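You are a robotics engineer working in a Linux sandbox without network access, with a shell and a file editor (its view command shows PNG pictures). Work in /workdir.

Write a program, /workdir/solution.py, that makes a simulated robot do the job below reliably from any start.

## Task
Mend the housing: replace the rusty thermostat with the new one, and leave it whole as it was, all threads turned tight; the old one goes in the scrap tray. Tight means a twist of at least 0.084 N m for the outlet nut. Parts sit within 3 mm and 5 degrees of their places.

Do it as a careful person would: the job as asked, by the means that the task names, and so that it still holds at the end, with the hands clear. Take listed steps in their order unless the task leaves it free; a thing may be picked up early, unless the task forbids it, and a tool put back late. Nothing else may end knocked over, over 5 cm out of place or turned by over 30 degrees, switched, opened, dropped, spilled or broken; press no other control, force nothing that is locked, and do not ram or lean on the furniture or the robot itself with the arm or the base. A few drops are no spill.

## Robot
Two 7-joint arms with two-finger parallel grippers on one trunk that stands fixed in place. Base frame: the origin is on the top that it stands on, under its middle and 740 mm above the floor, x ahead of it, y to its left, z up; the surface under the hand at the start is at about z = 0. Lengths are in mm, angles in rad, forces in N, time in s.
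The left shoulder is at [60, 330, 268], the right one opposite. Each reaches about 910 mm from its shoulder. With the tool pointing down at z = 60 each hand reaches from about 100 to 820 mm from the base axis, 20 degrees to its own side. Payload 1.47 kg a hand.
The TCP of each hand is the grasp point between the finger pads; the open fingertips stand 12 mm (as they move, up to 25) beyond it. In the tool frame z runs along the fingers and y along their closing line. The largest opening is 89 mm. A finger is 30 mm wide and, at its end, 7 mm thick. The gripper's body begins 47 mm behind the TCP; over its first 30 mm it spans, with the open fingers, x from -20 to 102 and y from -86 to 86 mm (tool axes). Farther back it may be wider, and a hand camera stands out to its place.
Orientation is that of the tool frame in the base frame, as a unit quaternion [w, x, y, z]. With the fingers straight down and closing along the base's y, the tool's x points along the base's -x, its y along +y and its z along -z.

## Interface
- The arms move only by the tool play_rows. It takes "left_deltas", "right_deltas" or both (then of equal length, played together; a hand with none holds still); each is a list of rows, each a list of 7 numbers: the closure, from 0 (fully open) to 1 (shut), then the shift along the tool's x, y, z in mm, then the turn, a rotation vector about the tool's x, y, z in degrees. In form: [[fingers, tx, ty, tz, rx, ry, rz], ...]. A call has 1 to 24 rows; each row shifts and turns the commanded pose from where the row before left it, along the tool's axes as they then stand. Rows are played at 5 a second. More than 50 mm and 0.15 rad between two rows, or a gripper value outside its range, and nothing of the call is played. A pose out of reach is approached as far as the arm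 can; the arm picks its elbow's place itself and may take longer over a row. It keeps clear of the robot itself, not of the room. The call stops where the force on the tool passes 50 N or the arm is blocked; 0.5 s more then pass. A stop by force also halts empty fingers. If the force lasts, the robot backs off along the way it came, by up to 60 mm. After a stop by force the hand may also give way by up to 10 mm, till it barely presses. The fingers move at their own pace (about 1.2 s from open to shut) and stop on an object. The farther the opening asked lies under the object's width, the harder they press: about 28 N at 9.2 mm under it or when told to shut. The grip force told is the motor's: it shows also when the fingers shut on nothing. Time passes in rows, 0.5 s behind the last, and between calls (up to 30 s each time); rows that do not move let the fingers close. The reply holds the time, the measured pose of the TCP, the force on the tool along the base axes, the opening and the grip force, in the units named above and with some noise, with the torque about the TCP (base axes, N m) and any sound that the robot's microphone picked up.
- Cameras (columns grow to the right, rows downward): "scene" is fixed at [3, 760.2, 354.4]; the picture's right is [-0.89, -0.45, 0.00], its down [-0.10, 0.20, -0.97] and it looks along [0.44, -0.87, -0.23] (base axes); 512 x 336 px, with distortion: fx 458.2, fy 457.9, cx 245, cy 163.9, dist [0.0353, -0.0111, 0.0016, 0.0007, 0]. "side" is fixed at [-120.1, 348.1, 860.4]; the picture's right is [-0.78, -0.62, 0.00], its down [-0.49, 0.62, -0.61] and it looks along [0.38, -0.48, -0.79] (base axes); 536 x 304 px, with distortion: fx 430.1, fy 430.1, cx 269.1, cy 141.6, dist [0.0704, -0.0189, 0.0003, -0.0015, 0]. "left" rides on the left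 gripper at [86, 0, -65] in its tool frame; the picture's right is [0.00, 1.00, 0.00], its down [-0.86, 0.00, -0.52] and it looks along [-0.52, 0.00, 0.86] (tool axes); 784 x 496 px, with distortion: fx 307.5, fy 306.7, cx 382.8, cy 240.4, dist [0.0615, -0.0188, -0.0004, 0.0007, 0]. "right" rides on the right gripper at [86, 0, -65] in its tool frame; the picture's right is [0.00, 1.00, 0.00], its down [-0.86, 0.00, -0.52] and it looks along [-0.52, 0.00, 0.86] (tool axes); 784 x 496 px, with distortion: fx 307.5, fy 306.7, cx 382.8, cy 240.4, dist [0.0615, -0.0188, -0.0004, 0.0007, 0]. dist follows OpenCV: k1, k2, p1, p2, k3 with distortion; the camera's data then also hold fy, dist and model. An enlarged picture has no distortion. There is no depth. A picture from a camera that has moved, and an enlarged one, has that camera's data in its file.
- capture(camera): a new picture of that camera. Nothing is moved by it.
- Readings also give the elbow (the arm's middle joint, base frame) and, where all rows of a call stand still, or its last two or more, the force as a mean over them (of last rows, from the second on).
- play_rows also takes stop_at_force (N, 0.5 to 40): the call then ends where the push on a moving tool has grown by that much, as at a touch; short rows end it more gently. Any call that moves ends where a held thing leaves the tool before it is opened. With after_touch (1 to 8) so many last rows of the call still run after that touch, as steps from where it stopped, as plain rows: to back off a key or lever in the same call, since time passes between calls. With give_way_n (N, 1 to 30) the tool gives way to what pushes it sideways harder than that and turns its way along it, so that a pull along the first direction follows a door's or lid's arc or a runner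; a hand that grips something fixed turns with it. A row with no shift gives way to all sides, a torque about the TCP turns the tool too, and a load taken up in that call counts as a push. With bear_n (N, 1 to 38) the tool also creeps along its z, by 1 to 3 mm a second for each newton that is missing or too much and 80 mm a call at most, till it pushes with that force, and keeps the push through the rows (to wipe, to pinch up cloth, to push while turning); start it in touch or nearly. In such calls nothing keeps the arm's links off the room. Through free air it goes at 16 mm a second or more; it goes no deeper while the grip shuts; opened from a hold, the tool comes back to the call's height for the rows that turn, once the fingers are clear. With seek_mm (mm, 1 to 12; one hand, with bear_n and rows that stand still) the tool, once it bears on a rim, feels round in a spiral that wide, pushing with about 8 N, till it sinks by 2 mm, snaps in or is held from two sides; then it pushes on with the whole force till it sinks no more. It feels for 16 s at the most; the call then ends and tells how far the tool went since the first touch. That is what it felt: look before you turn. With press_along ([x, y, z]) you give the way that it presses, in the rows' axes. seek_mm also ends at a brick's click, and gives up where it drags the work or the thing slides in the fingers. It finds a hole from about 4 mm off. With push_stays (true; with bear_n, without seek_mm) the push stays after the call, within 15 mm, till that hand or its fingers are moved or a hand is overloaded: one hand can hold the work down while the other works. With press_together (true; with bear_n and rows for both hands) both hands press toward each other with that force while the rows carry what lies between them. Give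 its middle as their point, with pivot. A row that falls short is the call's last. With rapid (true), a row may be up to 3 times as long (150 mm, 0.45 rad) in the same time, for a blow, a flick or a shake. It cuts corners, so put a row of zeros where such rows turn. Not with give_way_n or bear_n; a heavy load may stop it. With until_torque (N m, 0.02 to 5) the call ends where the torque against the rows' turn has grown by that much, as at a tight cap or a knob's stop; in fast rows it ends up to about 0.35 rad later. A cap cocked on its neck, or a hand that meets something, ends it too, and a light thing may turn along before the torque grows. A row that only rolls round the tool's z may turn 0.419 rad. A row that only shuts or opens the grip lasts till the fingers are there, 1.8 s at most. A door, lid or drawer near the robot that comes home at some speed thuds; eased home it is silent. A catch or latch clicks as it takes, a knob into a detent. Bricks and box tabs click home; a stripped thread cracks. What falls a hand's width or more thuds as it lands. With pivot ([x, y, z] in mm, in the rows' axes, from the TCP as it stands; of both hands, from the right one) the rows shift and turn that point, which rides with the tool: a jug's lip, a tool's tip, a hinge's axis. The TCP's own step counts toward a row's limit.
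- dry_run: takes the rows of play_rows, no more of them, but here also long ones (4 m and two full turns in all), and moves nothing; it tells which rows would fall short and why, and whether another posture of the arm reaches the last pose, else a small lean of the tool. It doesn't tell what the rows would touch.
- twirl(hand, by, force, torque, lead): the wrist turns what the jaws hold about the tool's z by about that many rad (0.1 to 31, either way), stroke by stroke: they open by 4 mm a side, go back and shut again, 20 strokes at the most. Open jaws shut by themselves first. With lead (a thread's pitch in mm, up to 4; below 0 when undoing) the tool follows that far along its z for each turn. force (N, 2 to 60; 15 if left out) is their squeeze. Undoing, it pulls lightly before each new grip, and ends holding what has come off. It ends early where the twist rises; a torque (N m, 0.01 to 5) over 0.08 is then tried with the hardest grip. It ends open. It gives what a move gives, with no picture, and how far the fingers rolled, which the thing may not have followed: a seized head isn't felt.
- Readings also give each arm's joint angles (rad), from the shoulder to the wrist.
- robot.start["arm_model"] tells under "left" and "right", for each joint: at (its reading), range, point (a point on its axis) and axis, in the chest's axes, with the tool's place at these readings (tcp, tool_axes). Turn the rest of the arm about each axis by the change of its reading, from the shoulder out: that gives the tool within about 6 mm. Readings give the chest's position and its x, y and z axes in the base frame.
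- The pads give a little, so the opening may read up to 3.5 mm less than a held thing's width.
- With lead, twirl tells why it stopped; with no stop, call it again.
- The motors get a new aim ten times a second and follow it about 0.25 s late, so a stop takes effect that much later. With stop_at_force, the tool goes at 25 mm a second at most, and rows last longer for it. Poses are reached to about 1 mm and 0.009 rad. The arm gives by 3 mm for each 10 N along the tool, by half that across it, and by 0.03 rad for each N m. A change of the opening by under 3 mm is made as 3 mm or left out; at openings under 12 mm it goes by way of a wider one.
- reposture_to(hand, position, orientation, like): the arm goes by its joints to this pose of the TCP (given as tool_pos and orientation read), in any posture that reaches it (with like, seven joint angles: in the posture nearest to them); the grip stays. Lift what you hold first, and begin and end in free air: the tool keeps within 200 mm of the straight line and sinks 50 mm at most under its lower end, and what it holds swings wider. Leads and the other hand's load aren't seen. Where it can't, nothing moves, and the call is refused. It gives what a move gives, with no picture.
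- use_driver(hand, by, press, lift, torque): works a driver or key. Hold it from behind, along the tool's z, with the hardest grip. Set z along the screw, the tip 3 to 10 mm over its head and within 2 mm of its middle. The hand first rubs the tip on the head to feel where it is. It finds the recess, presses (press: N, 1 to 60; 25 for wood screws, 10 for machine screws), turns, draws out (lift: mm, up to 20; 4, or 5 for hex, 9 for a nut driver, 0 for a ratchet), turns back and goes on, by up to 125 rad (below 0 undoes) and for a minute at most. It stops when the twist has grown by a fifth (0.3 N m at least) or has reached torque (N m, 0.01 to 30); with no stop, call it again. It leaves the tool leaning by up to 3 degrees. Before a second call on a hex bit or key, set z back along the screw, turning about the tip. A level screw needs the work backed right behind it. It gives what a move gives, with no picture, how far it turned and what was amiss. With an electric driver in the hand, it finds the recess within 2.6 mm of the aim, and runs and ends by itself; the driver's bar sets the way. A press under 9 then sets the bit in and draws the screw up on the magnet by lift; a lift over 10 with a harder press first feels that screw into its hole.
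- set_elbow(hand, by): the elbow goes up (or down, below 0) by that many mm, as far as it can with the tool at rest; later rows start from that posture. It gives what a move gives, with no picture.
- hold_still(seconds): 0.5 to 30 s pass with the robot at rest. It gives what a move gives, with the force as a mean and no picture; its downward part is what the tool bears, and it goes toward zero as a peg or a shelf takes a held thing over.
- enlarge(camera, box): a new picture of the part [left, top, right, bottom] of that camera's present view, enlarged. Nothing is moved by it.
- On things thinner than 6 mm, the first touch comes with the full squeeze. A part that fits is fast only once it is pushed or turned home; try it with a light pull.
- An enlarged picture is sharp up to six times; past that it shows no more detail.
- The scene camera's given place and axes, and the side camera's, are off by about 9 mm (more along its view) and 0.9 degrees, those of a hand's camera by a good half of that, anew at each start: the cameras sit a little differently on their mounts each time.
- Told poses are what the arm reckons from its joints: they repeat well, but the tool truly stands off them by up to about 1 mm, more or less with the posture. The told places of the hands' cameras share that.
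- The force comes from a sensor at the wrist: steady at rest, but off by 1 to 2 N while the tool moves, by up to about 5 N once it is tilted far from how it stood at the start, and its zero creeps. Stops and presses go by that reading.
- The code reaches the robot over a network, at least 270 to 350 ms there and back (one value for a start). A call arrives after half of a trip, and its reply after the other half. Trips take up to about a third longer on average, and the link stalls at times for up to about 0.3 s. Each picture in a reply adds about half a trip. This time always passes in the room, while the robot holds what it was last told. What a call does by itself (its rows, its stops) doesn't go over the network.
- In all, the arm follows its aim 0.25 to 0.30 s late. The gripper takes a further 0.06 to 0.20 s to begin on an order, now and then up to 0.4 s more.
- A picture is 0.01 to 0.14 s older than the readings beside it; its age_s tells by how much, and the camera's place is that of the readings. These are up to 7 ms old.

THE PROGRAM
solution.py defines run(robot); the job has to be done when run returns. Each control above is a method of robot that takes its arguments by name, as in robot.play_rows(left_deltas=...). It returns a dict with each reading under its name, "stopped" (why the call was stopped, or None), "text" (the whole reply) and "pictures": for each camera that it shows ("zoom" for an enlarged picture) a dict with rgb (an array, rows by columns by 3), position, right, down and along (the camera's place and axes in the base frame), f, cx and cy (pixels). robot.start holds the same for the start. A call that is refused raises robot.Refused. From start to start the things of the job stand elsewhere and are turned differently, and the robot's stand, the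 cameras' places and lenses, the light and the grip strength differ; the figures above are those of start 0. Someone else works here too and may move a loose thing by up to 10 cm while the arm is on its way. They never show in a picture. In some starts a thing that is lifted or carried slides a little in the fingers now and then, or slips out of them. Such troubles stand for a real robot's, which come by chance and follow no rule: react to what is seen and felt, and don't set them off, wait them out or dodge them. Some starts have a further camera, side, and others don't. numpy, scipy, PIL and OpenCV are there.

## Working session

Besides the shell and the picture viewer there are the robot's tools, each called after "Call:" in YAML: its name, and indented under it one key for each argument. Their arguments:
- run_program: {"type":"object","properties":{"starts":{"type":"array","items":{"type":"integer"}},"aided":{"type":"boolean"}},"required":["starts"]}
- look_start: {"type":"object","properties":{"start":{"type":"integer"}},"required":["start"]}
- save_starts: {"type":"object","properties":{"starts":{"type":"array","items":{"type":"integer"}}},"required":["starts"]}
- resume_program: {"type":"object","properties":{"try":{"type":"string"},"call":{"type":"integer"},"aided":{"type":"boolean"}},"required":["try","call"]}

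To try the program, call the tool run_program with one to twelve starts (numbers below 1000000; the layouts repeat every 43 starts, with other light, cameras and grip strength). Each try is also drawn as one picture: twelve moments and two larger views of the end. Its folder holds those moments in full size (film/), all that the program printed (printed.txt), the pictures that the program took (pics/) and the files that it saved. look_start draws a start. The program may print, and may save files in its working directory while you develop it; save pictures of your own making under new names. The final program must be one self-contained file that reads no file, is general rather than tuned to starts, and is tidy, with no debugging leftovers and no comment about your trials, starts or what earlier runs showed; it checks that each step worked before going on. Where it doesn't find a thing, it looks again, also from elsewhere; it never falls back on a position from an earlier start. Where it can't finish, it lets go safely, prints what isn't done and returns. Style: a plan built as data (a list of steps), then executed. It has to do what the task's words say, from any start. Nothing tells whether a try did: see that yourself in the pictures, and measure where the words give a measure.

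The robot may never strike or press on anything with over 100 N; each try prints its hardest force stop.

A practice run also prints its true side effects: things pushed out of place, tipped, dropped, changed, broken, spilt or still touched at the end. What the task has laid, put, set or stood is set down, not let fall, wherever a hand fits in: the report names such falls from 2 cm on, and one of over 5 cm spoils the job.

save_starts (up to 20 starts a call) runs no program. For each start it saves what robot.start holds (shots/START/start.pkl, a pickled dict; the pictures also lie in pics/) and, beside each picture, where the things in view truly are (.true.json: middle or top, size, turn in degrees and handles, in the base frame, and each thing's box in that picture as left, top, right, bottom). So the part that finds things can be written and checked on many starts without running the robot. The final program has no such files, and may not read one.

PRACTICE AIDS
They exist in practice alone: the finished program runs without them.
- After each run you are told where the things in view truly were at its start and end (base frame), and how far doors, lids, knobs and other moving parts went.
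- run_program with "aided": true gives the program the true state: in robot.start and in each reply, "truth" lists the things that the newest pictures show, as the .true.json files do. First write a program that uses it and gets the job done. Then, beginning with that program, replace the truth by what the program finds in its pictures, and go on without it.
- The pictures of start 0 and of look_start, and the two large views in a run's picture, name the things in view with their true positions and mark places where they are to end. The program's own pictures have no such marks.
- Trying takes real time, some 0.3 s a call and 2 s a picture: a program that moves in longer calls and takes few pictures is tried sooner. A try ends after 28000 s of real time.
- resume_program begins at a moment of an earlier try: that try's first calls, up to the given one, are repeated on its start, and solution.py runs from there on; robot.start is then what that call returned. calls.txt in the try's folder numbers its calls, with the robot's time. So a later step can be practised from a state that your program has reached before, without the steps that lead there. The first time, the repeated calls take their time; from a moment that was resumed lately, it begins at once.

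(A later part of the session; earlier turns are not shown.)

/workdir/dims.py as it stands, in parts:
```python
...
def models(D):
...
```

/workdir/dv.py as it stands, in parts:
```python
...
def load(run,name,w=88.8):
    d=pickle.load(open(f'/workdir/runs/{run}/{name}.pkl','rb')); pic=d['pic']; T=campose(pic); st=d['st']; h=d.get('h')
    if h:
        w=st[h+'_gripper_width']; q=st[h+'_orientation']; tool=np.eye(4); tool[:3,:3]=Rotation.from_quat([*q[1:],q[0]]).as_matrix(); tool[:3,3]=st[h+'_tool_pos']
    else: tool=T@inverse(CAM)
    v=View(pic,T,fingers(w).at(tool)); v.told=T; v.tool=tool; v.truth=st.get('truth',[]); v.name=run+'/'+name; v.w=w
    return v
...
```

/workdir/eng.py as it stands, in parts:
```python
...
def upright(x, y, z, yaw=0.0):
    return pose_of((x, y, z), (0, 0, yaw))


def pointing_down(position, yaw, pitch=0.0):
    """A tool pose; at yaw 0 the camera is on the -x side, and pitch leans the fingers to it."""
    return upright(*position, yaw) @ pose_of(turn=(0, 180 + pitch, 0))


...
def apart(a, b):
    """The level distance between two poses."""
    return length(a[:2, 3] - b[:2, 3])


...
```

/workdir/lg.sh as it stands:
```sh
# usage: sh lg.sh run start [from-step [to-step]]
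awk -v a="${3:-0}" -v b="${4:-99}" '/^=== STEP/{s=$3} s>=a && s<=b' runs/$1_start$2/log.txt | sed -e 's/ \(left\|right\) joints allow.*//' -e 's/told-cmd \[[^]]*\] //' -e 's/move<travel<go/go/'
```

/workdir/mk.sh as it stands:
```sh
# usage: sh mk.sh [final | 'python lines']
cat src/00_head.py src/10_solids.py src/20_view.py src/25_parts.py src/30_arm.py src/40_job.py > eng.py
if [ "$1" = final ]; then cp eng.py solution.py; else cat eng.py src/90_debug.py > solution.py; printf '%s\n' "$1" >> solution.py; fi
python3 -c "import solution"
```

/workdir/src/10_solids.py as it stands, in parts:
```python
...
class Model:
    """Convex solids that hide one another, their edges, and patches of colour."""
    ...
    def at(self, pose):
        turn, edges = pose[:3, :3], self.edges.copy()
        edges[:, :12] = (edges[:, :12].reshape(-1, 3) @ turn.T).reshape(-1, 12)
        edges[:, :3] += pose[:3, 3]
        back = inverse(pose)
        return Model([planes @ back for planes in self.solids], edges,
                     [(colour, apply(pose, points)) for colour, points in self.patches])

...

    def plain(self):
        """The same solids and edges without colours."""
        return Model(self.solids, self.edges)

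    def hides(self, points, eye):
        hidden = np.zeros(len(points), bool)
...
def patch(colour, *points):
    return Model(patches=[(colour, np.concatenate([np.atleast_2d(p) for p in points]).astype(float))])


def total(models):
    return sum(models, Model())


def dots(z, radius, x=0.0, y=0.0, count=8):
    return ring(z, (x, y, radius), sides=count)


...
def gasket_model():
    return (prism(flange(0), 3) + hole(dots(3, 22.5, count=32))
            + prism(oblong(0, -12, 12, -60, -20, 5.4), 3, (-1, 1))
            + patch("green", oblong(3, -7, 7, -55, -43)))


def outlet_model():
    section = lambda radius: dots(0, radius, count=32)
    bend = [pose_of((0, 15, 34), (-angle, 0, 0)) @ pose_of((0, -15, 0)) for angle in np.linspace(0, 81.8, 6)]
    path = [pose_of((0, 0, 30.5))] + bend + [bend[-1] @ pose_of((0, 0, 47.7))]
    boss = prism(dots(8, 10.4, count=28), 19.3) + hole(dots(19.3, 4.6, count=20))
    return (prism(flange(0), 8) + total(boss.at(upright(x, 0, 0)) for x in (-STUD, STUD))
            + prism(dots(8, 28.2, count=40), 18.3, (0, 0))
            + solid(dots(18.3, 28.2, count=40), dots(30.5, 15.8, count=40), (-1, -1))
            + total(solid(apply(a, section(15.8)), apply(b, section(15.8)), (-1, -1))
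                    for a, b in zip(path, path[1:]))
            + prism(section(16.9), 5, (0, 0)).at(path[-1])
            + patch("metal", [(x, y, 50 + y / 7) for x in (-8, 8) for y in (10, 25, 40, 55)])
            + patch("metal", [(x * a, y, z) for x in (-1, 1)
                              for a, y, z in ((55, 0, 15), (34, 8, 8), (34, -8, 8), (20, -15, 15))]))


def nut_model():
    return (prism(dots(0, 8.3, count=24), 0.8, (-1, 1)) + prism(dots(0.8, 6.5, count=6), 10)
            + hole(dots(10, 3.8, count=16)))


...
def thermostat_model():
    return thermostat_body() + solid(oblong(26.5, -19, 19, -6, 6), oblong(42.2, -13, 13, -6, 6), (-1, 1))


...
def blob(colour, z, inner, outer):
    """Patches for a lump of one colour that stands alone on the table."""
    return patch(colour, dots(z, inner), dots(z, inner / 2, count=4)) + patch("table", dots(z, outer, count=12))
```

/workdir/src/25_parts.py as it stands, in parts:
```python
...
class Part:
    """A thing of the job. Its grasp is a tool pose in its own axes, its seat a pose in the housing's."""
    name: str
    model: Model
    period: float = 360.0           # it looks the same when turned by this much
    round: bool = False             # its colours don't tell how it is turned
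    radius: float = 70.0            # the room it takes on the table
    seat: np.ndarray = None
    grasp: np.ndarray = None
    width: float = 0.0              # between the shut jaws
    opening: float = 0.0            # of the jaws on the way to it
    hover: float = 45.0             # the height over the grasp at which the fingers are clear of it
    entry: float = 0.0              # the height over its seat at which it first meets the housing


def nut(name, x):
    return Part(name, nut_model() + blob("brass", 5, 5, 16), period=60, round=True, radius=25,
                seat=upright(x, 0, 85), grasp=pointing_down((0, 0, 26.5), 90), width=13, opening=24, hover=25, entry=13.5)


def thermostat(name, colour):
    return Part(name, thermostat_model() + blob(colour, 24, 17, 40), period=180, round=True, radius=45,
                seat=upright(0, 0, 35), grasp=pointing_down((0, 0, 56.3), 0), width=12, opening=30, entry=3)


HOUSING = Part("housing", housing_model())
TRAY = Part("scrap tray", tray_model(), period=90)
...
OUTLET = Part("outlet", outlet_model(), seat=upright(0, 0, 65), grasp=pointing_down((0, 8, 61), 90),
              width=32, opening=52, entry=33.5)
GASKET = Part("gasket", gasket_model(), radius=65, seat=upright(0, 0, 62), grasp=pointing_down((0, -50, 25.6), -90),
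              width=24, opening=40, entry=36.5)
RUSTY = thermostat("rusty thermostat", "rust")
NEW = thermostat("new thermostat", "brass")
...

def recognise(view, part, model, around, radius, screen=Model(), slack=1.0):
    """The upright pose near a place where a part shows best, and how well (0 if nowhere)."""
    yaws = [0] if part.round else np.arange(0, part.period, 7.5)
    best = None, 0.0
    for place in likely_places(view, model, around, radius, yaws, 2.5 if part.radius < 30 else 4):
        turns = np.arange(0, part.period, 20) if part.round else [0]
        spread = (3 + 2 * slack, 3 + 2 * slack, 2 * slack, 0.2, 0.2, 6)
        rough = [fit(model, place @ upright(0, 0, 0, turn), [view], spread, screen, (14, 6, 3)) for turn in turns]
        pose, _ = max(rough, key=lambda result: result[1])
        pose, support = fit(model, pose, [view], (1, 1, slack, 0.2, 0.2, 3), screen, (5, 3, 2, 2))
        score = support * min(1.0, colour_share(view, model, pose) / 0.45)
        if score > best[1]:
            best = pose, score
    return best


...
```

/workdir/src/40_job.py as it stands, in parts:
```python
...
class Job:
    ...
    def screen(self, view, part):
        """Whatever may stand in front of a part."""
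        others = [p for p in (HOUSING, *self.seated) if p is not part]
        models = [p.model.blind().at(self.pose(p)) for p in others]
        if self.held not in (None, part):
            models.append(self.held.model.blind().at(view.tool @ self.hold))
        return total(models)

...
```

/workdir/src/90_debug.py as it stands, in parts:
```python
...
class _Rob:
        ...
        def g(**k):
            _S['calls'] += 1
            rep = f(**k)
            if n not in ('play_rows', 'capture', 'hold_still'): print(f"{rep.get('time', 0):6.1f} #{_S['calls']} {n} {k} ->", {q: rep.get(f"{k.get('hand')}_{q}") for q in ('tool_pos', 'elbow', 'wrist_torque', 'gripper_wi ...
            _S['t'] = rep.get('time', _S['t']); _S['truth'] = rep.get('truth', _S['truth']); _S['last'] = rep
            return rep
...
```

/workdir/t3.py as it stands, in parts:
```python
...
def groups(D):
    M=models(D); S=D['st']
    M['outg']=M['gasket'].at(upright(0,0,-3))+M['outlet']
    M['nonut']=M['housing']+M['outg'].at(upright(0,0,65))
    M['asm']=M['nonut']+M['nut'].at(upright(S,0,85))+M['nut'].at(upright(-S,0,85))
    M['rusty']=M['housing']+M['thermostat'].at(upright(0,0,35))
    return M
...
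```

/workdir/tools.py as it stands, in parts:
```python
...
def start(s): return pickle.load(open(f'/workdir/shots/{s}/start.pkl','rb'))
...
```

```bash
cd /workdir && cat src/40_job.py
```

```text
# ---------------------------------------------------------------- the job

SEEN = 0.5              # the least share of its edges that a part must show
PITCH = 1.25            # of the studs' thread
STROKE = 240.0
TIGHT = 0.084
ON_TABLE = (2, 2, 0.5, 0.2, 0.2, 2)
IN_HAND = (2, 2, 4, 2, 2, 2)
SPIRAL = [(0, 0), (0, 0)] + [(r * math.cos(a), r * math.sin(a)) for r in (0.6, 1.2) for a in np.arange(6) * 1.05 + r]


def levelled(pose, z=0.0):
    return upright(*pose[:2, 3], z, yaw_of(pose))


class Job:
    """What is known of the work, and the steps that change it."""

    def __init__(self, robot):
        self.arms = [Arm(robot, side) for side in ("left", "right")]
        self.arm = None
        self.table = TableMap()
        self.poses = {}                 # where each thing was last seen
        self.scores = {}                # how well it showed while the table was surveyed
        self.seated = {RUSTY, GASKET, OUTLET, *NUTS}
        self.held, self.hold = None, None       # the part in the hand and its pose in tool axes

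    # ---- seeing

    def pose(self, part):
        if part is self.held:
            return self.arm.pose @ self.hold
        return self.poses[HOUSING] @ part.seat if part in self.seated else self.poses[part]

    def assembly(self):
        """The housing with all that sits on it."""
        models = [HOUSING.model]
        for part in self.seated:
            coloured = part in (OUTLET, GASKET)
            models.append((part.model if coloured else part.model.plain()).at(part.seat))
        return total(models)

    def screen(self, view, part):
        """Whatever may stand in front of a part."""
        others = [p for p in (HOUSING, *self.seated) if p is not part]
        models = [p.model.blind().at(self.pose(p)) for p in others]
        if self.held not in (None, part):
            models.append(self.held.model.blind().at(view.tool @ self.hold))
        return total(models)

    def follow(self, part, view, guess=None, spread=ON_TABLE):
        """Measure a part that is about where it is expected. Returns its pose, or None."""
        if guess is None:
            guess = levelled(self.pose(part), 0 if part is HOUSING else self.pose(part)[2, 3])
        pose, support = fit(part.model, guess, [view], spread, self.screen(view, part), (10, 5, 3, 2, 2))
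        return pose if support >= SEEN else None

    def follow_housing(self, view):
        pose = self.follow(HOUSING, view)
        if pose is None:
            raise Setback("the housing is not where it was")
        self.poses[HOUSING] = pose

    def spot(self, part, view, around, radius):
        """Look for a thing on the table. Returns whether it was found."""
        if part is HOUSING:
            load = self.held.model.blind().at(view.tool @ self.hold) if self.held else Model()
            pose, score = recognise(view, part, self.assembly(), around, radius, load)
            if score >= SEEN and not self.seated & {OUTLET, GASKET}:
                turned = yaw_of(pose) - yaw_of(self.poses[HOUSING])
                pose = pose @ upright(0, 0, 0, wrap(turned, 180) - turned)
        else:
            pose, score = recognise(view, part, part.model, around, radius, self.screen(view, part))
        if score >= SEEN:
            self.poses[part] = pose
        return score >= SEEN

    def lookouts(self, part):
        """Tool poses to look for a thing from, with the middle and radius of the search."""
        arm, housing = self.arm, self.poses[HOUSING][:3, 3]
        if part in self.poses:
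            place = self.poses[part][:3, 3]
            yield self.above(place, TRAVEL_HEIGHT), place, 130
            yield self.above(place, 300, arm.easy_yaw(place)), place, 220
        middle = (housing + arm.shoulder) / 2
        for place in (housing, middle + 0.3 * (housing - middle)):
            for roll in (-110, 0, 110):
                yield self.above(place, 340, arm.easy_yaw(place) + roll), place, 450

    def locate(self, part):
        """Go over a thing and find it, from elsewhere if need be."""
        for lookout, around, radius in self.lookouts(part):
            self.go(lookout)
            view = self.arm.look()
            if self.held:
                self.follow_hold(view)
            if part is HOUSING and apart(lookout, self.poses[HOUSING]) < 120:
                pose = self.follow(HOUSING, view)
                if pose is not None:
                    self.poses[HOUSING] = pose
                    return view
            if self.spot(part, view, around, radius):
                return view
        raise Setback(f"the {part.name} is nowhere to be seen")

    def follow_hold(self, view):
        """Measure how the held part sits in the hand."""
        self.check_hold()
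        pose = self.follow(self.held, view, view.tool @ self.hold, IN_HAND)
        if pose is None:
            pose = self.follow(self.held, view, shifted(view.tool @ self.hold, dz=-6), IN_HAND)
        if pose is not None:
            self.hold = inverse(view.tool) @ pose

    def check_hold(self):
        if self.held and self.arm.width < self.held.width - 5:
            part, self.poses[self.held] = self.held, levelled(self.pose(self.held))
            self.held = None
            raise Setback(f"the {part.name} has slipped out of the fingers")

    # ---- moving about

    def above(self, place, height, yaw=None):
        """A tool pose over a place, or as near it as the arm reaches."""
        arm = self.arm
        if yaw is None:
            roll = wrap(yaw_of(arm.pose) - arm.easy_yaw(place))
            yaw = arm.easy_yaw(place) + np.clip(roll, -130, 130)
        way = np.subtract(place[:2], arm.shoulder[:2])
        limit = math.sqrt(680 ** 2 - (height + 225 - arm.shoulder[2]) ** 2)
        return pointing_down((*arm.shoulder[:2] + unit(way) * np.clip(length(way), 170, limit), height), yaw)

    def head_room(self):
        """For each cell of the table, how far it is from anything that may be tall."""
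        free = self.table.bare | self.table.low | self.table.disc(self.poses[HOUSING][:3, 3], 100)
        for centre in [arm.shoulder for arm in self.arms] + [np.zeros(2)]:
            free &= ~self.table.disc(centre, 90)
        return self.table.room(free)

    def go(self, goal):
        """Travel to a pose, and high up if something tall may stand on the way."""
        way = np.linspace(self.arm.pose[:2, 3], goal[:2, 3], 20)
        height = TRAVEL_HEIGHT
        if length(way[-1] - way[0]) > 60 and self.table.at(self.head_room(), way).min() < 25:
            far = np.linalg.norm(way - self.arm.shoulder[:2], axis=1).max()
            height = np.clip(math.sqrt(max(695 ** 2 - far ** 2, 0)) + self.arm.shoulder[2] - 225, height, 345)
        try:
            self.arm.travel(goal, height)
        finally:
            self.check_hold()

    def ease(self, tool, room):
        """How comfortable a tool pose is for the wrist and the camera."""
        camera = self.table.at(room, apply(tool, (85, 0, -65))[:2])
        roll = abs(self.arm.roll(tool))
        return min(camera, 70) - 0.1 * roll - 3 * max(0, roll - ROLL_RANGE + 10)

    def easiest(self, part, pose, hold):
        """Of the tool poses that have a part at a pose or one that looks the same, the easiest."""
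        room = self.head_room()
        tools = [pose @ upright(0, 0, 0, turn) @ inverse(hold) for turn in np.arange(0, 360, part.period)]
        return max(tools, key=lambda tool: self.ease(tool, room))

    def nearest(self, part, pose, hold):
        """Of the same poses, the one that needs the least turn of the hand."""
        turned = yaw_of(self.arm.pose) - yaw_of(pose @ inverse(hold))
        return pose @ upright(0, 0, 0, turned - wrap(turned, part.period)) @ inverse(hold)

    def free_spot(self, part):
        """A pose on the bare table at which a part can be set down and fetched again."""
        table, arm, housing = self.table, self.arm, self.poses[HOUSING][:3, 3]
        free = table.bare & ~table.disc(housing, 88)
        for other, pose in self.poses.items():
            if other not in (part, HOUSING, TRAY) and other not in self.seated:
                free &= ~table.disc(pose[:3, 3], other.radius)
        head_room = np.minimum(self.head_room(), np.linalg.norm(table.cells - housing[:2], axis=2) - 60)
        reach = np.linalg.norm(table.cells - arm.shoulder[:2], axis=2)
        score = (2 * np.minimum(table.room(free) - part.radius, 25) + np.minimum(head_room, 90)
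                 - 0.15 * np.linalg.norm(table.cells - housing[:2], axis=2) - 500 * ((reach < 220) | (reach > 620)))
        x, y = table.cells[np.unravel_index(np.argmax(score), score.shape)]
        now = yaw_of(self.pose(part))
        places = [upright(x, y, 0, now + turn) for turn in range(-90, 91, 15)]
        return max(places, key=lambda place: self.ease(place @ inverse(self.hold), head_room)
                   - 0.1 * abs(wrap(yaw_of(place) - now)))

    # ---- handling

    def grasp(self, part, grasp=None, choose=None):
        """Find a part and shut the fingers on it."""
        arm, seated = self.arm, part in self.seated
        hold = inverse(part.grasp if grasp is None else grasp)
        arm.opening = part.opening
        view = self.locate(HOUSING if seated else part)
        pose = self.measure(part, view) if seated else self.poses[part]
        self.go(shifted((choose or self.easiest)(part, pose, hold), dz=part.hover))
        view = arm.look()
        if seated:
            self.follow_housing(view)
        pose = self.measure(part, view, pose)
        tool = self.nearest(part, pose, hold)
        arm.move(shifted(tool, dz=part.hover - 8))
        if arm.feel(tool, 5) and arm.pose[2, 3] > tool[2, 3] + 2.5:
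            raise Setback(f"the fingers met something on the way to the {part.name}")
        arm.grip(0)
        if abs(arm.width - part.width) > 3:
            raise Setback(f"the fingers have not got the {part.name}")
        self.seated.discard(part)
        self.held, self.hold = part, inverse(arm.pose) @ tool @ hold

    def measure(self, part, view, guess=None):
        """The pose of a part that stands on the table or sits on the housing; a nut may be anywhere on its stud."""
        place, on_stud = self.pose(part), part in NUTS and part in self.seated
        start = upright(*place[:3, 3], yaw_of(place if guess is None else guess))
        guesses = [start @ upright(0, 0, z, turn) for z in ((0, 4, 8) if on_stud else [0])
                   for turn in ((0, 20, 40) if part in NUTS else [0])]
        spread = (2, 2, 0.5, 0.2, 0.2, 5)
        if part in self.seated:
            spread = (0.3, 0.3, 2, 0.2, 0.2, 8) if on_stud else (1, 1, 1, 0.2, 0.2, 5)
        screen = self.screen(view, part)
        pose, support = max((fit(part.model, guess, [view], spread, screen, (8, 5, 3, 2, 2)) for guess in guesses),
                            key=lambda result: result[1])
        if support < SEEN:
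            raise Setback(f"the {part.name} is not where it was")
        if on_stud:
            return upright(*place[:2, 3], max(place[2, 3], pose[2, 3]), yaw_of(pose))
        return levelled(pose, place[2, 3])

    def lift(self, height):
        """Draw the held part straight up, gently."""
        stuck = self.arm.feel(shifted(self.arm.pose, dz=height), 12)
        self.check_hold()
        if stuck:
            raise Setback(f"the {self.held.name} sticks")

    def set_down(self, place):
        """Lower the held part to a pose until it touches, and let go."""
        arm, part = self.arm, self.held
        self.go(shifted(place, dz=35) @ inverse(self.hold))
        self.follow_hold(arm.look())
        tool = place @ inverse(self.hold)
        arm.move(shifted(tool, dz=18))
        touched = arm.feel(shifted(tool, dz=-3), 3.5, step=2)
        self.check_hold()
        if touched and arm.pose[2, 3] > tool[2, 3] + 11:
            self.table.bare &= ~self.table.disc(place[:3, 3], 50)
            raise Setback(f"something is in the way of the {part.name}")
        self.let_go(place)

    def let_go(self, place):
        part, self.held = self.held, None
        self.poses[part] = place
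        self.back_off(part)

    def back_off(self, part):
        self.arm.grip(part.opening)
        self.arm.move(shifted(self.arm.pose, dz=part.hover), step=20)

    def line_up(self, height, aside=(0, 0), tries=4):
        """Bring the held part exactly over its seat by sight. Returns the tool's pose at the seat."""
        arm, part = self.arm, self.held
        for attempt in range(tries + 1):
            tool = shifted(self.nearest(part, levelled(self.poses[HOUSING], self.poses[HOUSING][2, 3]) @ part.seat,
                                        self.hold), *aside)
            goal = shifted(tool, dz=height)
            ends = [(-STUD, 0, 0), (STUD, 0, 0)] if part.period == 360 else [(0, 0, 0)]
            off = np.abs(apply(goal @ self.hold, ends) - apply(arm.pose @ self.hold, ends))
            if attempt == tries or (attempt and off[:, :2].max() < 0.2 and off[:, 2].max() < 1.0):
                return tool
            arm.move(goal, step=15)
            view = arm.look()
            self.follow_hold(view)
            self.follow_housing(view)

    def insert(self, depth, choose=None):
        """Lower the held part onto the housing until it is at most that far over its seat."""
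        arm, part = self.arm, self.held
        self.locate(HOUSING)
        tool = (choose or self.easiest)(part, self.poses[HOUSING] @ part.seat, self.hold)
        self.go(shifted(tool, dz=max(part.entry + 18, 42)))
        view = arm.look()
        self.follow_hold(view)
        self.follow_housing(view)
        for aside in SPIRAL[:5]:
            tool = self.line_up(part.entry + 4, aside)
            arm.feel(shifted(tool, dz=depth - 4), 4, step=2)
            self.check_hold()
            if arm.pose[2, 3] - tool[2, 3] < depth:
                return
            arm.move(shifted(arm.pose, dz=tool[2, 3] + part.entry + 4 - arm.pose[2, 3]), step=4)
        raise Setback(f"the {part.name} does not go onto its seat")

    def regrip(self, sweep):
        """Rows that let go of a nut, turn the hand by a sweep and take the nut again."""
        arm, count = self.arm, math.ceil(abs(sweep) / 24)
        arm.opening = 21
        rows = [arm.row()] + [arm.row(turn=(0, 0, -sweep / count))] * count
        arm.opening = 0
        return rows + [arm.row()]

    def stroke(self, sweep, step=24.0):
        """Rows that turn the held nut along its thread; below 0 is clockwise from above."""
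        count = round(abs(sweep) / step)
        rises = np.diff(np.round(np.linspace(0, PITCH * sweep / 360, count + 1), 1))
        return [self.arm.row((0, 0, -rise), (0, 0, -sweep / count)) for rise in rises]

    def start_of_stroke(self, sweep):
        """A chooser of the grasp on a nut that leaves the wrist room for a stroke."""
        def choose(part, pose, hold):
            tools = [pose @ upright(0, 0, 0, turn) @ inverse(hold) for turn in np.arange(0, 360, part.period)]
            return min(tools, key=lambda tool: abs(self.arm.roll(tool) + sweep / 2))
        return choose

    # ---- the steps

    def find_housing(self):
        for x, pitch in ((370, 20), (460, 0), (400, 40)):
            for arm in self.arms:
                arm.travel(pointing_down((x, arm.sign * 150, 380), arm.sign * 15, pitch), 340)
                self.survey(arm.look(), 3)
            if self.scores.get(HOUSING, 0) >= SEEN:
                return
        raise Setback("the housing is nowhere to be seen")

    def survey(self, view, slack):
        self.table.add(view)
        for part, model in ((HOUSING, self.assembly()), (NEW, NEW.model), (TRAY, TRAY.model)):
            if part is HOUSING and self.arm:
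                continue
            pose, score = recognise(view, part, model, (450, 0), 480, slack=slack)
            if score >= max(SEEN, self.scores.get(part, 0)):
                self.poses[part], self.scores[part] = levelled(pose), score

    def choose_arm(self):
        """The nearer arm on the side of the gasket's tab works; the other waits out of the way."""
        def cost(arm):
            x, y, _ = apply(inverse(self.poses[HOUSING]), arm.shoulder)
            return y > 0, math.hypot(x, y)
        self.arm, idle = sorted(self.arms, key=cost)
        position = idle.shoulder + (430, -20 * idle.sign, 230)
        idle.move(pointing_down(position, idle.easy_yaw(position) - idle.sign * 135))

    def calibrate(self):
        """Find how the camera truly sits on the hand, from views of the housing all round."""
        arm, model, told, seen = self.arm, self.assembly(), [], []
        arm.mount = np.eye(4)
        for roll in (-120, 0, 120):
            place = self.poses[HOUSING][:3, 3]
            arm.travel(pointing_down((*place[:2], 215), arm.easy_yaw(place) + arm.sign * roll), 340)
            arm.raise_elbow()
            view = arm.look()
            pose, score = recognise(view, HOUSING, model, place, 130, slack=3)
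            if score < SEEN:
                self.locate(HOUSING)
                raise Setback("the housing is not where it was")
            pose, _ = fit(model, pose, [view], (2, 2, 3, 0.7, 0.7, 1), reaches=(6, 3, 2, 2, 2))
            self.poses[HOUSING] = levelled(pose)
            told.append(view.pose)
            seen.append(inverse(view.pose) @ pose)
            self.survey(view, 3)

        def misfit(x):
            marks, twist = oblong(70, -100, 100, -100, 100), CAMERA[2, :3] @ x[6:]
            return np.append([apply(camera @ pose_of(x[3:6], x[6:]) @ housing, marks)
                              - apply(upright(x[0], x[1], 0, x[2]), marks) for camera, housing in zip(told, seen)], twist)

        housing = self.poses[HOUSING]
        result = least_squares(misfit, [*housing[:2, 3], yaw_of(housing)] + [0] * 6)
        if np.abs(result.fun).max() > 1.2:
            raise Setback("the views of the housing disagree")
        arm.mount = pose_of(result.x[3:6], result.x[6:])
        self.poses[HOUSING] = upright(*result.x[:2], 0, result.x[2])

    def unscrew(self, part):
        arm = self.arm
        if part in self.seated:
            self.grasp(part, choose=self.start_of_stroke(STROKE))
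            for count in range(16):
                arm.play((self.regrip(-STROKE) if count else []) + self.stroke(STROKE))
                if count >= 9:
                    before = arm.pose
                    if not arm.feel(shifted(before, dz=7), 3.5, step=1.5):
                        break
                    arm.move(before)
            else:
                raise Setback(f"the {part.name} does not come off")
            self.lift(10)
        self.lay_aside(part)

    def lay_aside(self, part):
        if part in self.seated:
            self.grasp(part)
            self.lift(part.entry + 6)
        if part is self.held:
            self.set_down(self.free_spot(part))
        self.locate(part)

    def take_off_outlet(self):
        """The gasket tends to cling to the outlet: it is given time to peel off while the studs still guide it."""
        if OUTLET in self.seated:
            self.grasp(OUTLET)
            for rise in (12, 14):
                self.lift(rise)
                for _ in range(20):
                    if self.gasket_lies(self.arm.look(False)):
                        break
                    self.arm.wait(2.5)
            self.lift(14)
            self.gasket_lies(self.arm.look(False))
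        self.lay_aside(OUTLET)

    def gasket_lies(self, view):
        self.follow_housing(view)
        seat = self.pose(GASKET)
        _, support = fit(GASKET.model, seat, [view], (1, 1, 0.3, 0.3, 0.3, 1), self.screen(view, GASKET), (5, 3, 2, 2))
        return support > 0.62

    def tray_place(self, grasp):
        """Where in the tray the old thermostat can be set with this grasp, or None."""
        arm, tray = self.arm, levelled(self.poses[TRAY])
        towards = apply(inverse(tray), arm.shoulder)[:2]
        for limit in (15, 25, 34):
            x, y, _ = apply(tray, (*np.clip(towards, -limit, limit), 0))
            place = upright(x, y, 4, arm.easy_yaw((x, y)) - yaw_of(grasp))
            if all(arm.reaches(shifted(place, dz=dz) @ grasp) for dz in (0, 45)):
                return place
        return None

    def scrap(self):
        arm = self.arm
        if self.held is not RUSTY:
            self.locate(TRAY)
            grasps = [leaning_grasp(pitch) for pitch in (0, 15, 25, 35, 42, 48)]
            self.grasp(RUSTY, next((g for g in grasps if self.tray_place(g) is not None), grasps[-1]))
            self.lift(42)
        place = self.tray_place(inverse(self.hold))
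        if place is None:
            raise Setback("the scrap tray is out of reach")
        over = shifted(place, dz=45) @ inverse(self.hold)
        half = nudged(over, [*(arm.pose[:2, 3] - over[:2, 3]) / 2, 0, 0, 0, 0])
        arm.move(shifted(arm.pose, dz=35), shifted(half, dz=arm.pose[2, 3] + 35 - half[2, 3]), over)
        self.set_down(place)
        view = arm.look()
        self.follow(RUSTY, view)
        arm.move(shifted(half, dz=TRAVEL_HEIGHT - half[2, 3]))

    def put_on(self, part, depth=1.5):
        """Fetch a part and set it on the housing, at most depth over its seat."""
        if part is not self.held:
            self.grasp(part)
            self.lift(15)
        self.insert(depth, self.start_of_stroke(-STROKE) if part in NUTS else None)
        self.let_go(self.poses[HOUSING] @ part.seat)
        self.seated.add(part)
        view = self.arm.look()
        self.follow_housing(view)
        self.measure(part, view)

    def screw_on(self, part):
        arm = self.arm
        if part not in self.seated:
            self.put_on(part, 10.5)
        self.grasp(part, choose=self.start_of_stroke(-STROKE))
        self.held = None
        self.seated.add(part)
        home = yaw_of(arm.pose)
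        for count in range(16):
            back = 60 * round(((home - yaw_of(arm.pose) + 30) % 360 - 30) / 60)
            if back:
                arm.play(self.regrip(back))
            if arm.play(self.stroke(-STROKE, 24 if count < 8 else 10), until_torque=0.1) and self.tighten():
                break
        else:
            raise Setback(f"the {part.name} does not get tight")
        self.back_off(part)

    def tighten(self):
        """Turn the held nut on by small steps until it is tight. Returns whether it is."""
        arm, twists = self.arm, []
        for _ in range(16):
            arm.play(self.stroke(-3, 1) + [arm.row()] * 2)
            twists.append(arm.twist())
            twist = min(twists[-2:])
            if len(twists) > 1 and (twist > 1.5 * TIGHT or arm.width > 14.1):
                break
        print("twists", np.round(twists, 3))
        return max(map(min, zip(twists, twists[1:]))) > 1.15 * TIGHT

    def recover(self):
        """Get the hand clear after a setback."""
        arm = self.arm
        if arm is None:
            return
        if self.held is None:
            arm.grip(max(arm.opening, min(arm.width + 12, FULL_OPENING)))
        if arm.pose[2, 3] < 150:
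            arm.feel(shifted(arm.pose, dz=40), 12)


def leaning_grasp(pitch):
    """A grasp on a thermostat's bridge with the fingers leaning, their lower corner just clear of it."""
    slope = max(math.tan(math.radians(pitch)), 1e-6)
    middle = (min(30 * math.cos(math.radians(pitch)), 10 / slope) - 10 * slope) / 2
    return pointing_down((middle, 0, 31.3), 0, pitch) @ pose_of((15, 0, -25))


PLAN = [
    ("find the housing", Job.find_housing),
    ("choose the arm", Job.choose_arm),
    ("calibrate the hand camera", Job.calibrate),
    ("take off the first nut", Job.unscrew, NUTS[0]),
    ("take off the second nut", Job.unscrew, NUTS[1]),
    ("take off the outlet", Job.take_off_outlet),
    ("take off the gasket", Job.lay_aside, GASKET),
    ("put the rusty thermostat in the scrap tray", Job.scrap),
    ("seat the new thermostat", Job.put_on, NEW),
    ("put the gasket back", Job.put_on, GASKET),
    ("put the outlet back", Job.put_on, OUTLET),
    ("screw on the first nut", Job.screw_on, NUTS[0]),
    ("screw on the second nut", Job.screw_on, NUTS[1]),
]


def attempt(job, title, action, *parts):
    for _ in range(4):
        try:
            action(job, *parts)
            print("done:", title)
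            return True
        except Setback as setback:
            print(f"setback ({title}): {setback}")
            job.recover()
    return False


def run(robot):
    job = Job(robot)
    for index, step in enumerate(PLAN):
        if not attempt(job, *step):
            print("NOT DONE:", "; ".join(title for title, *_ in PLAN[index:]))
            return
```

View /workdir/start0/pics/000_side.png

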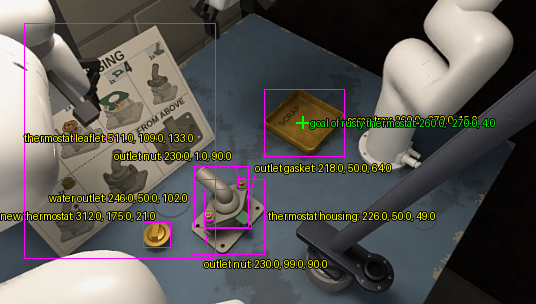

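```bash
cd /workdir && ls runs | tr '\n' ' '; ls runs/017_start0 | grep -v '^v' | tr '\n' ' '; nproc; cat shots/0/pics/*side.true.json | head -c 3000; for s in 0 1 2 3 4 5 6 11; do echo "-- $s"; grep -E '^(===|setback|NOT|END)' runs/017_start$s/log.txt | tail -4; done
```

```text
003_start0 004_start0 005_start0 006_start0 007_start0 008_start1 008_start2 008_start3 008_start4 009_start0 009_start3 010_start0 010_start3 011_start3 012_start0 012_start10 012_start12 012_start20 012_start22 012_start23 012_start3 012_start30 012_start31 012_start32 012_start7 012_start8 013_start0 013_start10 013_start7 014_start0 014_start10 014_start3 014_start7 015_start0 015_start10 015_start5 015_start7 016_start0 017_start1 017_start11 017_start2 017_start4 017_start5 017_start6 017_start8 017_start9 2
{"time_s": 0.0, "things": [{"name": "new thermostat", "centre": [312.0, 175.0, 21.0], "size": [54.0, 54.0, 42.0], "yaw": -51.0, "tilt": 0, "foot_top_z": [0.0, 42.0], "box": [143, 222, 170, 247]}, {"name": "outlet gasket", "centre": [218.0, 50.0, 64.0], "size": [122.0, 96.0, 3.0], "yaw": -90.0, "tilt": 0, "foot_top_z": [62.0, 65.0], "box": [204, 189, 251, 228]}, {"name": "water outlet", "centre": [246.0, 50.0, 102.0], "size": [122.0, 103.0, 73.0], "yaw": -90.0, "tilt": 0, "foot_top_z": [65.0, 138.0], "box": [194, 166, 248, 227]}, {"name": "outlet nut", "centre": [230.0, 99.0, 90.0], "size": [13.0, 15.0, 10.0], "yaw": -90.0, "tilt": 0, "foot_top_z": [85.0, 95.0], "box": [204, 211, 213, 220]}, {"name": "outlet nut", "centre": [230.0, 1.0, 90.0], "size": [13.0, 15.0, 10.0], "yaw": -90.0, "tilt": 0, "foot_top_z": [85.0, 95.0], "box": [238, 178, 245, 187]}, {"name": "scrap tray", "top": [260.0, -270.0, 4.0], "size": [136.0, 136.0], "yaw": -90.0}, {"name": "thermostat leaflet", "centre": [511.0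, 109.0, 133.0], "size": [420.0, 193.0, 265.0], "yaw": -94.0, "tilt": 0, "foot_top_z": [0.0, 265.0], "box": [24, 23, 215, 258]}, {"name": "thermostat housing", "centre": [226.0, 50.0, 49.0], "size": [140.0, 108.0, 98.0], "yaw": -90.0, "tilt": 0, "foot_top_z": [0.0, 99.0], "box": [191, 179, 264, 254]}, {"name": "spares board", "centre": [240.0, 340.0, 17.0], "size": [120.0, 170.0, 34.0], "yaw": -90.0, "tilt": 0, "foot_top_z": [0.0, 34.0]}, {"name": "scrap tray", "centre": [260.0, -270.0, 15.0], "size": [150.0, 150.0, 30.0], "yaw": -90.0, "tilt": 0, "foot_top_z": [0.0, 30.0], "box": [264, 89, 344, 156]}]}-- 0
-- 1
setback (take off the gasket): the gasket is nowhere to be seen
setback (take off the gasket): the gasket is nowhere to be seen
NOT DONE: take off the gasket; put the rusty thermostat in the scrap tray; seat the new thermostat; put the gasket back; put the outlet back; screw on the first nut; screw on the second nut
END 480.0 198 pics 66 cpu 22.938018647
-- 2
setback (put the rusty thermostat in the scrap tray): the right arm fell short of its goal
setback (put the rusty thermostat in the scrap tray): the right arm fell short of its goal
NOT DONE: put the rusty thermostat in the scrap tray; seat the new thermostat; put the gasket back; put the outlet back; screw on the first nut; screw on the second nut
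END 416.2 175 pics 53 cpu 20.805818915
-- 3
-- 4
setback (take off the gasket): the fingers have not got the gasket
setback (take off the gasket): the fingers have not got the gasket
NOT DONE: take off the gasket; put the rusty thermostat in the scrap tray; seat the new thermostat; put the gasket back; put the outlet back; screw on the first nut; screw on the second nut
END 350.6 143 pics 37 cpu 15.884139497
-- 5
setback (put the gasket back): the gasket is nowhere to be seen
setback (put the gasket back): the gasket is nowhere to be seen
NOT DONE: put the gasket back; put the outlet back; screw on the first nut; screw on the second nut
END 637.6 269 pics 92 cpu 31.941829209
-- 6
setback (take off the outlet): the outlet is nowhere to be seen
setback (take off the outlet): the outlet is nowhere to be seen
NOT DONE: take off the outlet; take off the gasket; put the rusty thermostat in the scrap tray; seat the new thermostat; put the gasket back; put the outlet back; screw on the first nut; screw on the second nut
END 442.5 180 pics 61 cpu 26.238429993
-- 11
setback (take off the outlet): the outlet is nowhere to be seen
setback (take off the outlet): the outlet is nowhere to be seen
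NOT DONE: take off the outlet; take off the gasket; put the rusty thermostat in the scrap tray; seat the new thermostat; put the gasket back; put the outlet back; screw on the first nut; screw on the second nut
END 443.9 171 pics 56 cpu 25.604786085ls: cannot access 'runs/017_start0': No such file or directory
grep: runs/017_start0/log.txt: No such file or directory
grep: runs/017_start3/log.txt: No such file or directory
```

```bash
cd /workdir && for s in 1 2 4 5 8 9; do echo "-- $s"; sh lg.sh 017 $s 5 5 | python3 -c "
import sys,re
t=0;z=0;g='';out=[]
for l in sys.stdin:
    m=re.match(r' *([\d.]+) #\d+ \w (\S+) +\[\S+ \S+ (\S+)',l)
    if m:
        t=m.group(1);z=m.group(3)
        if 'lift' in l: out.append(f'|lift t{t} z{z} F{re.search(r\"F (\[.*?\])\",l).group(1)}')
    if 'look err' in l:
        q=re.search(r'<outlet gasket \[\S+ \S+ (\S+)\] \S+ (\S+)>',l); g=q.groups() if q else None
    if 'fit gasket' in l: out.append(f'{g[0][:-2]}/{g[1]}:'+re.search(r'sup (\S+)',l).group(1) if g else '?')
print(' '.join(out))
"; done
```

```text
-- 1
|lift t234.4 z138.0 F[-0.1, 0.0, -2.3] 76/0:0.44 75/0:0.44 75/0:0.44 71/5:0.47 69/8:0.58 69/8:0.58 69/8:0.57 69/8:0.56 68/9:0.55 68/9:0.55 68/9:0.56 64/0:0.72 |lift t281.2 z152.0 F[0.3, -0.3, -2.4] 64/0:0.75 |lift t283.5 z166.0 F[0.3, -0.2, -1.9] 64/0:0.71
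-- 2
|lift t226.2 z138.1 F[-0.6, -0.1, -2.4] 76/0:0.45 76/0:0.46 75/0:0.48 75/0:0.49 68/10:0.59 68/10:0.60 68/10:0.62 68/10:0.59 68/10:0.60 68/10:0.57 68/10:0.61 68/10:0.63 |lift t271.3 z152.1 F[-0.5, 0.1, -2.5] 64/0:0.69 |lift t273.5 z166.1 F[-1.2, -0.4, -2.5] 64/0:0.68
-- 4
|lift t232.1 z138.1 F[-0.1, -0.1, -2.1] 75/0:0.48 75/0:0.61 75/0:0.60 75/0:0.61 75/0:0.62 |lift t250.3 z152.1 F[-0.1, -0.4, -2.1] 90/1:0.41 81/11:0.43 80/11:0.43 80/12:0.43 79/13:0.46 64/0:0.69 |lift t272.9 z166.1 F[0.0, -0.6, -1.9] 64/0:0.76
-- 5
|lift t240.4 z138.1 F[0.0, -0.1, -2.4] 76/0:0.46 76/0:0.47 76/0:0.47 76/0:0.47 76/0:0.47 76/0:0.47 64/0:0.72 |lift t268.0 z152.1 F[-0.1, -0.2, -2.2] 64/0:0.68 |lift t270.4 z166.1 F[0.0, -0.3, -2.3] 64/0:0.70
-- 8
|lift t240.1 z138.1 F[0.4, 0.4, -2.0] 76/0:0.45 75/0:0.43 75/0:0.43 75/0:0.43 75/0:0.43 69/8:0.58 69/9:0.58 69/9:0.59 68/9:0.62 |lift t274.3 z152.1 F[0.7, 0.2, -1.6] 64/0:0.66 |lift t276.6 z166.1 F[0.7, 0.0, -2.1] 64/0:0.66
-- 9
|lift t240.5 z138.2 F[0.3, 0.6, -1.9] 76/0:0.54 76/0:0.54 75/0:0.55 75/0:0.31 68/10:0.63 |lift t259.5 z152.2 F[0.3, -0.2, -2.1] 64/0:0.70 |lift t261.8 z166.2 F[0.7, 0.1, -1.5] 64/0:0.65
```

```bash
cd /workdir && sh lg.sh 017 2 6 7 | grep -v -e 'fit ' -e 'look err' | sed -e 's/ F \[.*\] Tz [^ ]*//' | cut -c1-170 | head -50; python3 - <<'E'
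import pickle,numpy as np
d=pickle.load(open('/workdir/shots/2/start.pkl','rb'))
print(d['arm_model']['right'])
E
```

```text
=== STEP 6 take off the gasket after call 111 t 287.6 cpu 15
 290.3 #112 r go<locate<grasp<lay_aside [500.6 30.2 205.0 y-179.5 t0.0] w 40.5 q7 41 el [184, -243, 525]
 294.4 #114 r go<grasp<lay_aside [501.8 -19.5 132.8 y-89.8 t0.0] w 40.5 q7 -50 el [194, -267, 526]
 296.1 #116 r move<grasp<lay_aside         [500.2 -19.8 124.6 y-90.1 t0.0] w 40.5 q7 -49 el [196, -266, 525]
 298.9 #117 r feel<grasp<lay_aside         [500.2 -19.8 87.6 y-90.1 t0.0] w 40.5 q7 -48 el [210, -259, 515]
 300.4 #118 r grip<grasp<lay_aside         [500.2 -19.8 87.6 y-90.1 t0.0] w 24.0 q7 -48 el [211, -259, 514]
 303.4 #119 r feel<lift<lay_aside          [500.2 -19.8 130.1 y-90.1 t0.0] w 24.0 q7 -49 el [194, -266, 525]
 307.1 #120 r go<set_down<lay_aside [611.7 -189.9 60.6 y-150.1 t0.0] w 24.0 q7 -14 el [251, -291, 492]
 308.7 #122 r move<set_down<lay_aside      [612.0 -190.0 44.2 y-150.2 t0.4] w 24.0 q7 -13 el [260, -290, 485]
 311.8 #123 r feel<set_down<lay_aside      [612.0 -190.1 25.9 y-150.2 t0.4] w 24.0 q7 -13 el [267, -287, 478] stopped in row 11 (right hand): the force on the tool change
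 313.2 #124 r grip<back_off<let_go<set_down<lay_aside [612.0 -190.1 25.9 y-150.2 t0.4] w 39.9 q7 -13 el [267, -287, 478]
 314.7 #125 r move<back_off<let_go<set_down<lay_aside [612.0 -190.1 70.9 y-150.2 t0.4] w 39.9 q7 -14 el [249, -292, 494]
 316.5 #126 r go<locate<lay_aside [655.0 -165.0 205.0 y-150.2 t0.0] w 39.9 q7 -12 el [250, -285, 493]
 318.7 #128 r go<locate<lay_aside [655.0 -165.0 300.0 y-164.5 t0.0] w 39.9 q7 1 el [247, -283, 493]
 322.4 #130 r go<locate<lay_aside [499.8 30.1 340.0 y109.3 t0.0] w 39.9 q7 110 el [173, -237, 527]
 326.9 #132 r go<locate<lay_aside [499.8 30.1 340.0 y-140.7 t0.0] w 39.9 q7 3 el [182, -246, 525]
 331.2 #134 r go<locate<lay_aside [499.8 30.1 340.0 y-30.7 t0.0] w 39.9 q7 -105 el [192, -259, 525]
 339.1 #137 r go<locate<lay_aside [345.8 -95.9 340.0 y109.3 t0.0] w 39.9 q7 100 el [-15, -320, 555]
 343.4 #139 r go<locate<lay_aside [345.8 -96.0 340.0 y-140.7 t0.0] w 39.9 q7 -3 el [4, -348, 560]
 347.7 #141 r go<locate<lay_aside [345.8 -96.0 340.0 y-30.7 t0.0] w 39.9 q7 -108 el [23, -374, 560]
setback (take off the gasket): the gasket is nowhere to be seen
 349.9 #143 r grip<recover                 [345.6 -95.8 339.8 y-30.9 t0.2] w 51.9 q7 -108 el [23, -374, 560]
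 352.5 #144 r go<locate<lay_aside [655.0 -165.0 205.0 y-34.6 t0.0] w 51.9 q7 -136 el [239, -249, 492]
 357.3 #146 r go<locate<lay_aside [655.0 -165.0 300.0 y-164.6 t0.0] w 51.9 q7 -10 el [238, -229, 484]
 361.3 #148 r go<locate<lay_aside [499.9 30.1 340.0 y109.3 t0.0] w 51.9 q7 97 el [137, -181, 514]
 365.8 #150 r go<locate<lay_aside [499.8 30.1 340.0 y-140.7 t0.0] w 51.9 q7 -8 el [151, -204, 521]
 370.1 #152 r go<locate<lay_aside [499.8 30.1 340.0 y-30.7 t0.0] w 51.9 q7 -114 el [162, -220, 525]
 378.0 #155 r go<locate<lay_aside [345.8 -95.9 340.0 y109.3 t0.0] w 51.9 q7 115 el [37, -389, 559]
 382.2 #157 r go<locate<lay_aside [345.8 -96.0 340.0 y-140.7 t0.0] w 51.9 q7 12 el [65, -417, 553]
 386.6 #159 r go<locate<lay_aside [345.8 -96.0 340.0 y-30.7 t0.0] w 51.9 q7 -87 el [122, -454, 532]
done: take off the gasket
=== STEP 7 put the rusty thermostat in the scrap tray after call 160 t 386.6 cpu 20
 389.9 #161 r go<locate<scrap  [650.9 -35.4 205.0 y-30.9 t0.0] w 51.9 q7 -102 el [324, -302, 402]
 392.3 #163 r go<locate<grasp<scrap [499.9 30.1 205.0 y-30.7 t0.0] w 30.0 q7 -81 el [291, -342, 453]
 398.1 #165 r go<grasp<scrap   [494.3 30.4 140.2 y-178.5 t145.0] w 30.0 q7 101 el [224, -322, 516]
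 399.8 #167 r move<grasp<scrap             [495.1 29.3 132.4 y-179.1 t145.0] w 30.0 q7 102 el [232, -324, 510]
 402.6 #168 r feel<grasp<scrap             [495.2 29.3 95.5 y-179.1 t145.0] w 30.0 q7 107 el [268, -333, 480]
 404.3 #169 r grip<grasp<scrap             [495.2 29.3 95.5 y-179.1 t145.0] w 12.0 q7 107 el [268, -333, 480]
 407.3 #170 r feel<lift<scrap              [495.1 29.3 137.5 y-179.1 t145.0] w 12.0 q7 102 el [249, -341, 498]
 410.4 #171 r move<scrap                   [808.1 33.4 109.4 y-154.1 t145.0] w 12.0 q7 29 el [355, -301, 272] right hand out of reach, approached as far as the arm can: r
setback (put the rusty thermostat in the scrap tray): the right arm fell short of its goal
 413.1 #172 r feel<recover                 [792.1 32.5 155.1 y-154.2 t145.1] w 12.0 q7 29 el [355, -301, 292] right hand out of reach, approached as far as the arm can: r
 414.1 #173 r move<scrap                   [808.1 33.4 109.4 y-154.1 t145.0] w 12.0 q7 28 el [354, -298, 298] right hand out of reach, approached as far as the arm can: r
setback (put the rusty thermostat in the scrap tray): the right arm fell short of its goal
 415.2 #174 r move<scrap                   [808.1 33.5 109.4 y-154.1 t145.0] w 12.0 q7 28 el [354, -301, 305] right hand out of reach, approached as far as the arm can: r
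setback (put the rusty thermostat in the scrap tray): the right arm fell short of its goal
 416.2 #175 r move<scrap                   [808.1 33.4 109.4 y-154.1 t145.0] w 12.0 q7 28 el [352, -299, 315] right hand out of reach, approached as far as the arm can: r
setback (put the rusty thermostat in the scrap tray): the right arm fell short of its goal
NOT DONE: put the rusty thermostat in the scrap tray; seat the new thermostat; put the gasket back; put the outlet back; screw on the first nut; screw on the second nut
END 416.2 175 pics 53 cpu 20.805818915
{'at': [1.02364, -0.48433, -0.37612, 2.12686, -0.17174, 1.47096, -2.43578], 'range': [[-3.05433, 3.05433], [-2.02458, 2.05949], [-3.05433, 3.05433], [-0.05236, 3.15905], [-3.05433, 3.05433], [-1.65806, 3.10669], [-3.05433, 3.05433]], 'point': [[60.0, -330.0, 0.0], [60.0, -330.0, 0.0], [-11.0, -446.5, 259.3], [28.0, -419.6, 282.1], [302.0, -204.0, 324.0], [302.0, -204.0, 324.0], [359.9, -154.7, 227.0]], 'axis': [[0.0, 0.0, 1.0], [-0.854, 0.5202, 0.0], [-0.2422, -0.3976, 0.885], [-0.6253, 0.7615, 0.171], [0.758, 0.6447, -0.0994], [-0.6478, 0.7618, 0.0009], [-0.0003, 0.0009, -1.0]], 'slides': [False, False, False, False, False, False, False], 'tcp': [359.8, -154.6, 77.2], 'tool_axes': [[-1.0, 0.0011, 0.0003], [0.0011, 1.0, 0.0009], [-0.0003, 0.0009, -1.0]]}
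```

```bash
cd /workdir && python3 - <<'E'
import re
def sub(path, a, b, n=1):
    s=open(path).read(); assert s.count(a)>=1, a; assert n!=1 or s.count(a)==1, a
    open(path,'w').write(s.replace(a,b))
P='src/25_parts.py'
sub(P,'''    model: Model
    period''','''    model: Model
    alone: Model = Model()          # colours that show only where it stands alone on the table
    period''')
sub(P,'nut_model() + blob("brass", 5, 5, 16), period=60','nut_model(), blob("brass", 5, 5, 16), period=60')
sub(P,'thermostat_model() + blob(colour, 24, 17, 40), period=180','thermostat_model(), blob(colour, 24, 17, 40), period=180')
sub(P,'''GASKET = Part("gasket", gasket_model(), radius=65, seat=upright(0, 0, 62), grasp=pointing_down((0, -50, 25.6), -90),
              width=24, opening=40, entry=36.5)''','''GASKET = Part("gasket", gasket_model(), gasket_alone(), radius=65, seat=upright(0, 0, 62),
              grasp=pointing_down((0, -51, 22), -90), width=24, opening=33, entry=36.5)''')
sub(P,'''def recognise(view, part, model, around, radius, screen=Model(), slack=1.0):
    """The upright pose near a place where a part shows best, and how well (0 if nowhere)."""''','''def recognise(view, part, model, around, radius, screen=Model(), slack=1.0, taken=()):
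    """The upright pose near a place where a part shows best, and how well (0 if nowhere)."""''')
sub(P,'''        turns = np.arange(0, part.period, 20) if part.round else [0]''','''        if any(apart(place, other) < 10 for other in taken):
            continue
        turns = np.arange(0, part.period, 20) if part.round else [0]''')
S='src/10_solids.py'
sub(S,'''def outlet_model():''','''def gasket_alone():
    return (patch("green", dots(3, 29), [(-38, 0, 3), (38, 0, 3)])
            + patch("table", dots(0, 12, count=4), [(x, y, 0) for x in (-32, 32) for y in (-48, 44)]))


def outlet_model():''')
J='src/40_job.py'
sub(J,'''        models = [HOUSING.model]
        for part in self.seated:
            coloured = part in (OUTLET, GASKET)
            models.append((part.model if coloured else part.model.plain()).at(part.seat))
        return total(models)''','''        return HOUSING.model + total(part.model.at(part.seat) for part in self.seated)''')
sub(S,'''    def plain(self):
        """The same solids and edges without colours."""
        return Model(self.solids, self.edges)

''','')
sub(J,'''            pose, score = recognise(view, part, part.model, around, radius, self.screen(view, part))''',
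'''            taken = [self.poses[other] for other in self.loose() if other is not part]
            pose, score = recognise(view, part, part.model + part.alone, around, radius, self.screen(view, part),
                                    taken=taken)''')
sub(J,'''    def assembly(self):''','''    def loose(self):
        """The parts that are known to stand on the table."""
        return [part for part in self.poses if part not in (HOUSING, TRAY, self.held, *self.seated)]

    def assembly(self):''')
sub(J,'(NEW, NEW.model), (TRAY','(NEW, NEW.model + NEW.alone), (TRAY')
E
sh mk.sh '' ; for s in 1 2 5; do grep -n 'look err' runs/017_start$s/log.txt | grep -E 'outlet gasket \[[^]]* [12]\.0\]' | sed -e 's/.*#\([0-9]*\) look.*/\1/' | tr '\n' ' '; echo; done
```

```text
128 130 132 134 136 139 141 143 146 148 150 152 154 157 159 161 164 166 168 170 172 175 177 179 182 184 186 188 190 193 195 197 
127 129 131 133 135 138 140 142 145 147 149 151 153 156 158 160 162 164 166 
118 120 122 124 126 129 131 133 136 138 140 142 144 147 149 151 154 156 158 160 162 164 171 176 179 181 187 189 191 193 197 199 201 203 205 207 210 212 214 217 219 221 223 225 228 230 232 235 237 239 241 243 246 248 250 253 255 257 259 261 264 266 268 
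```

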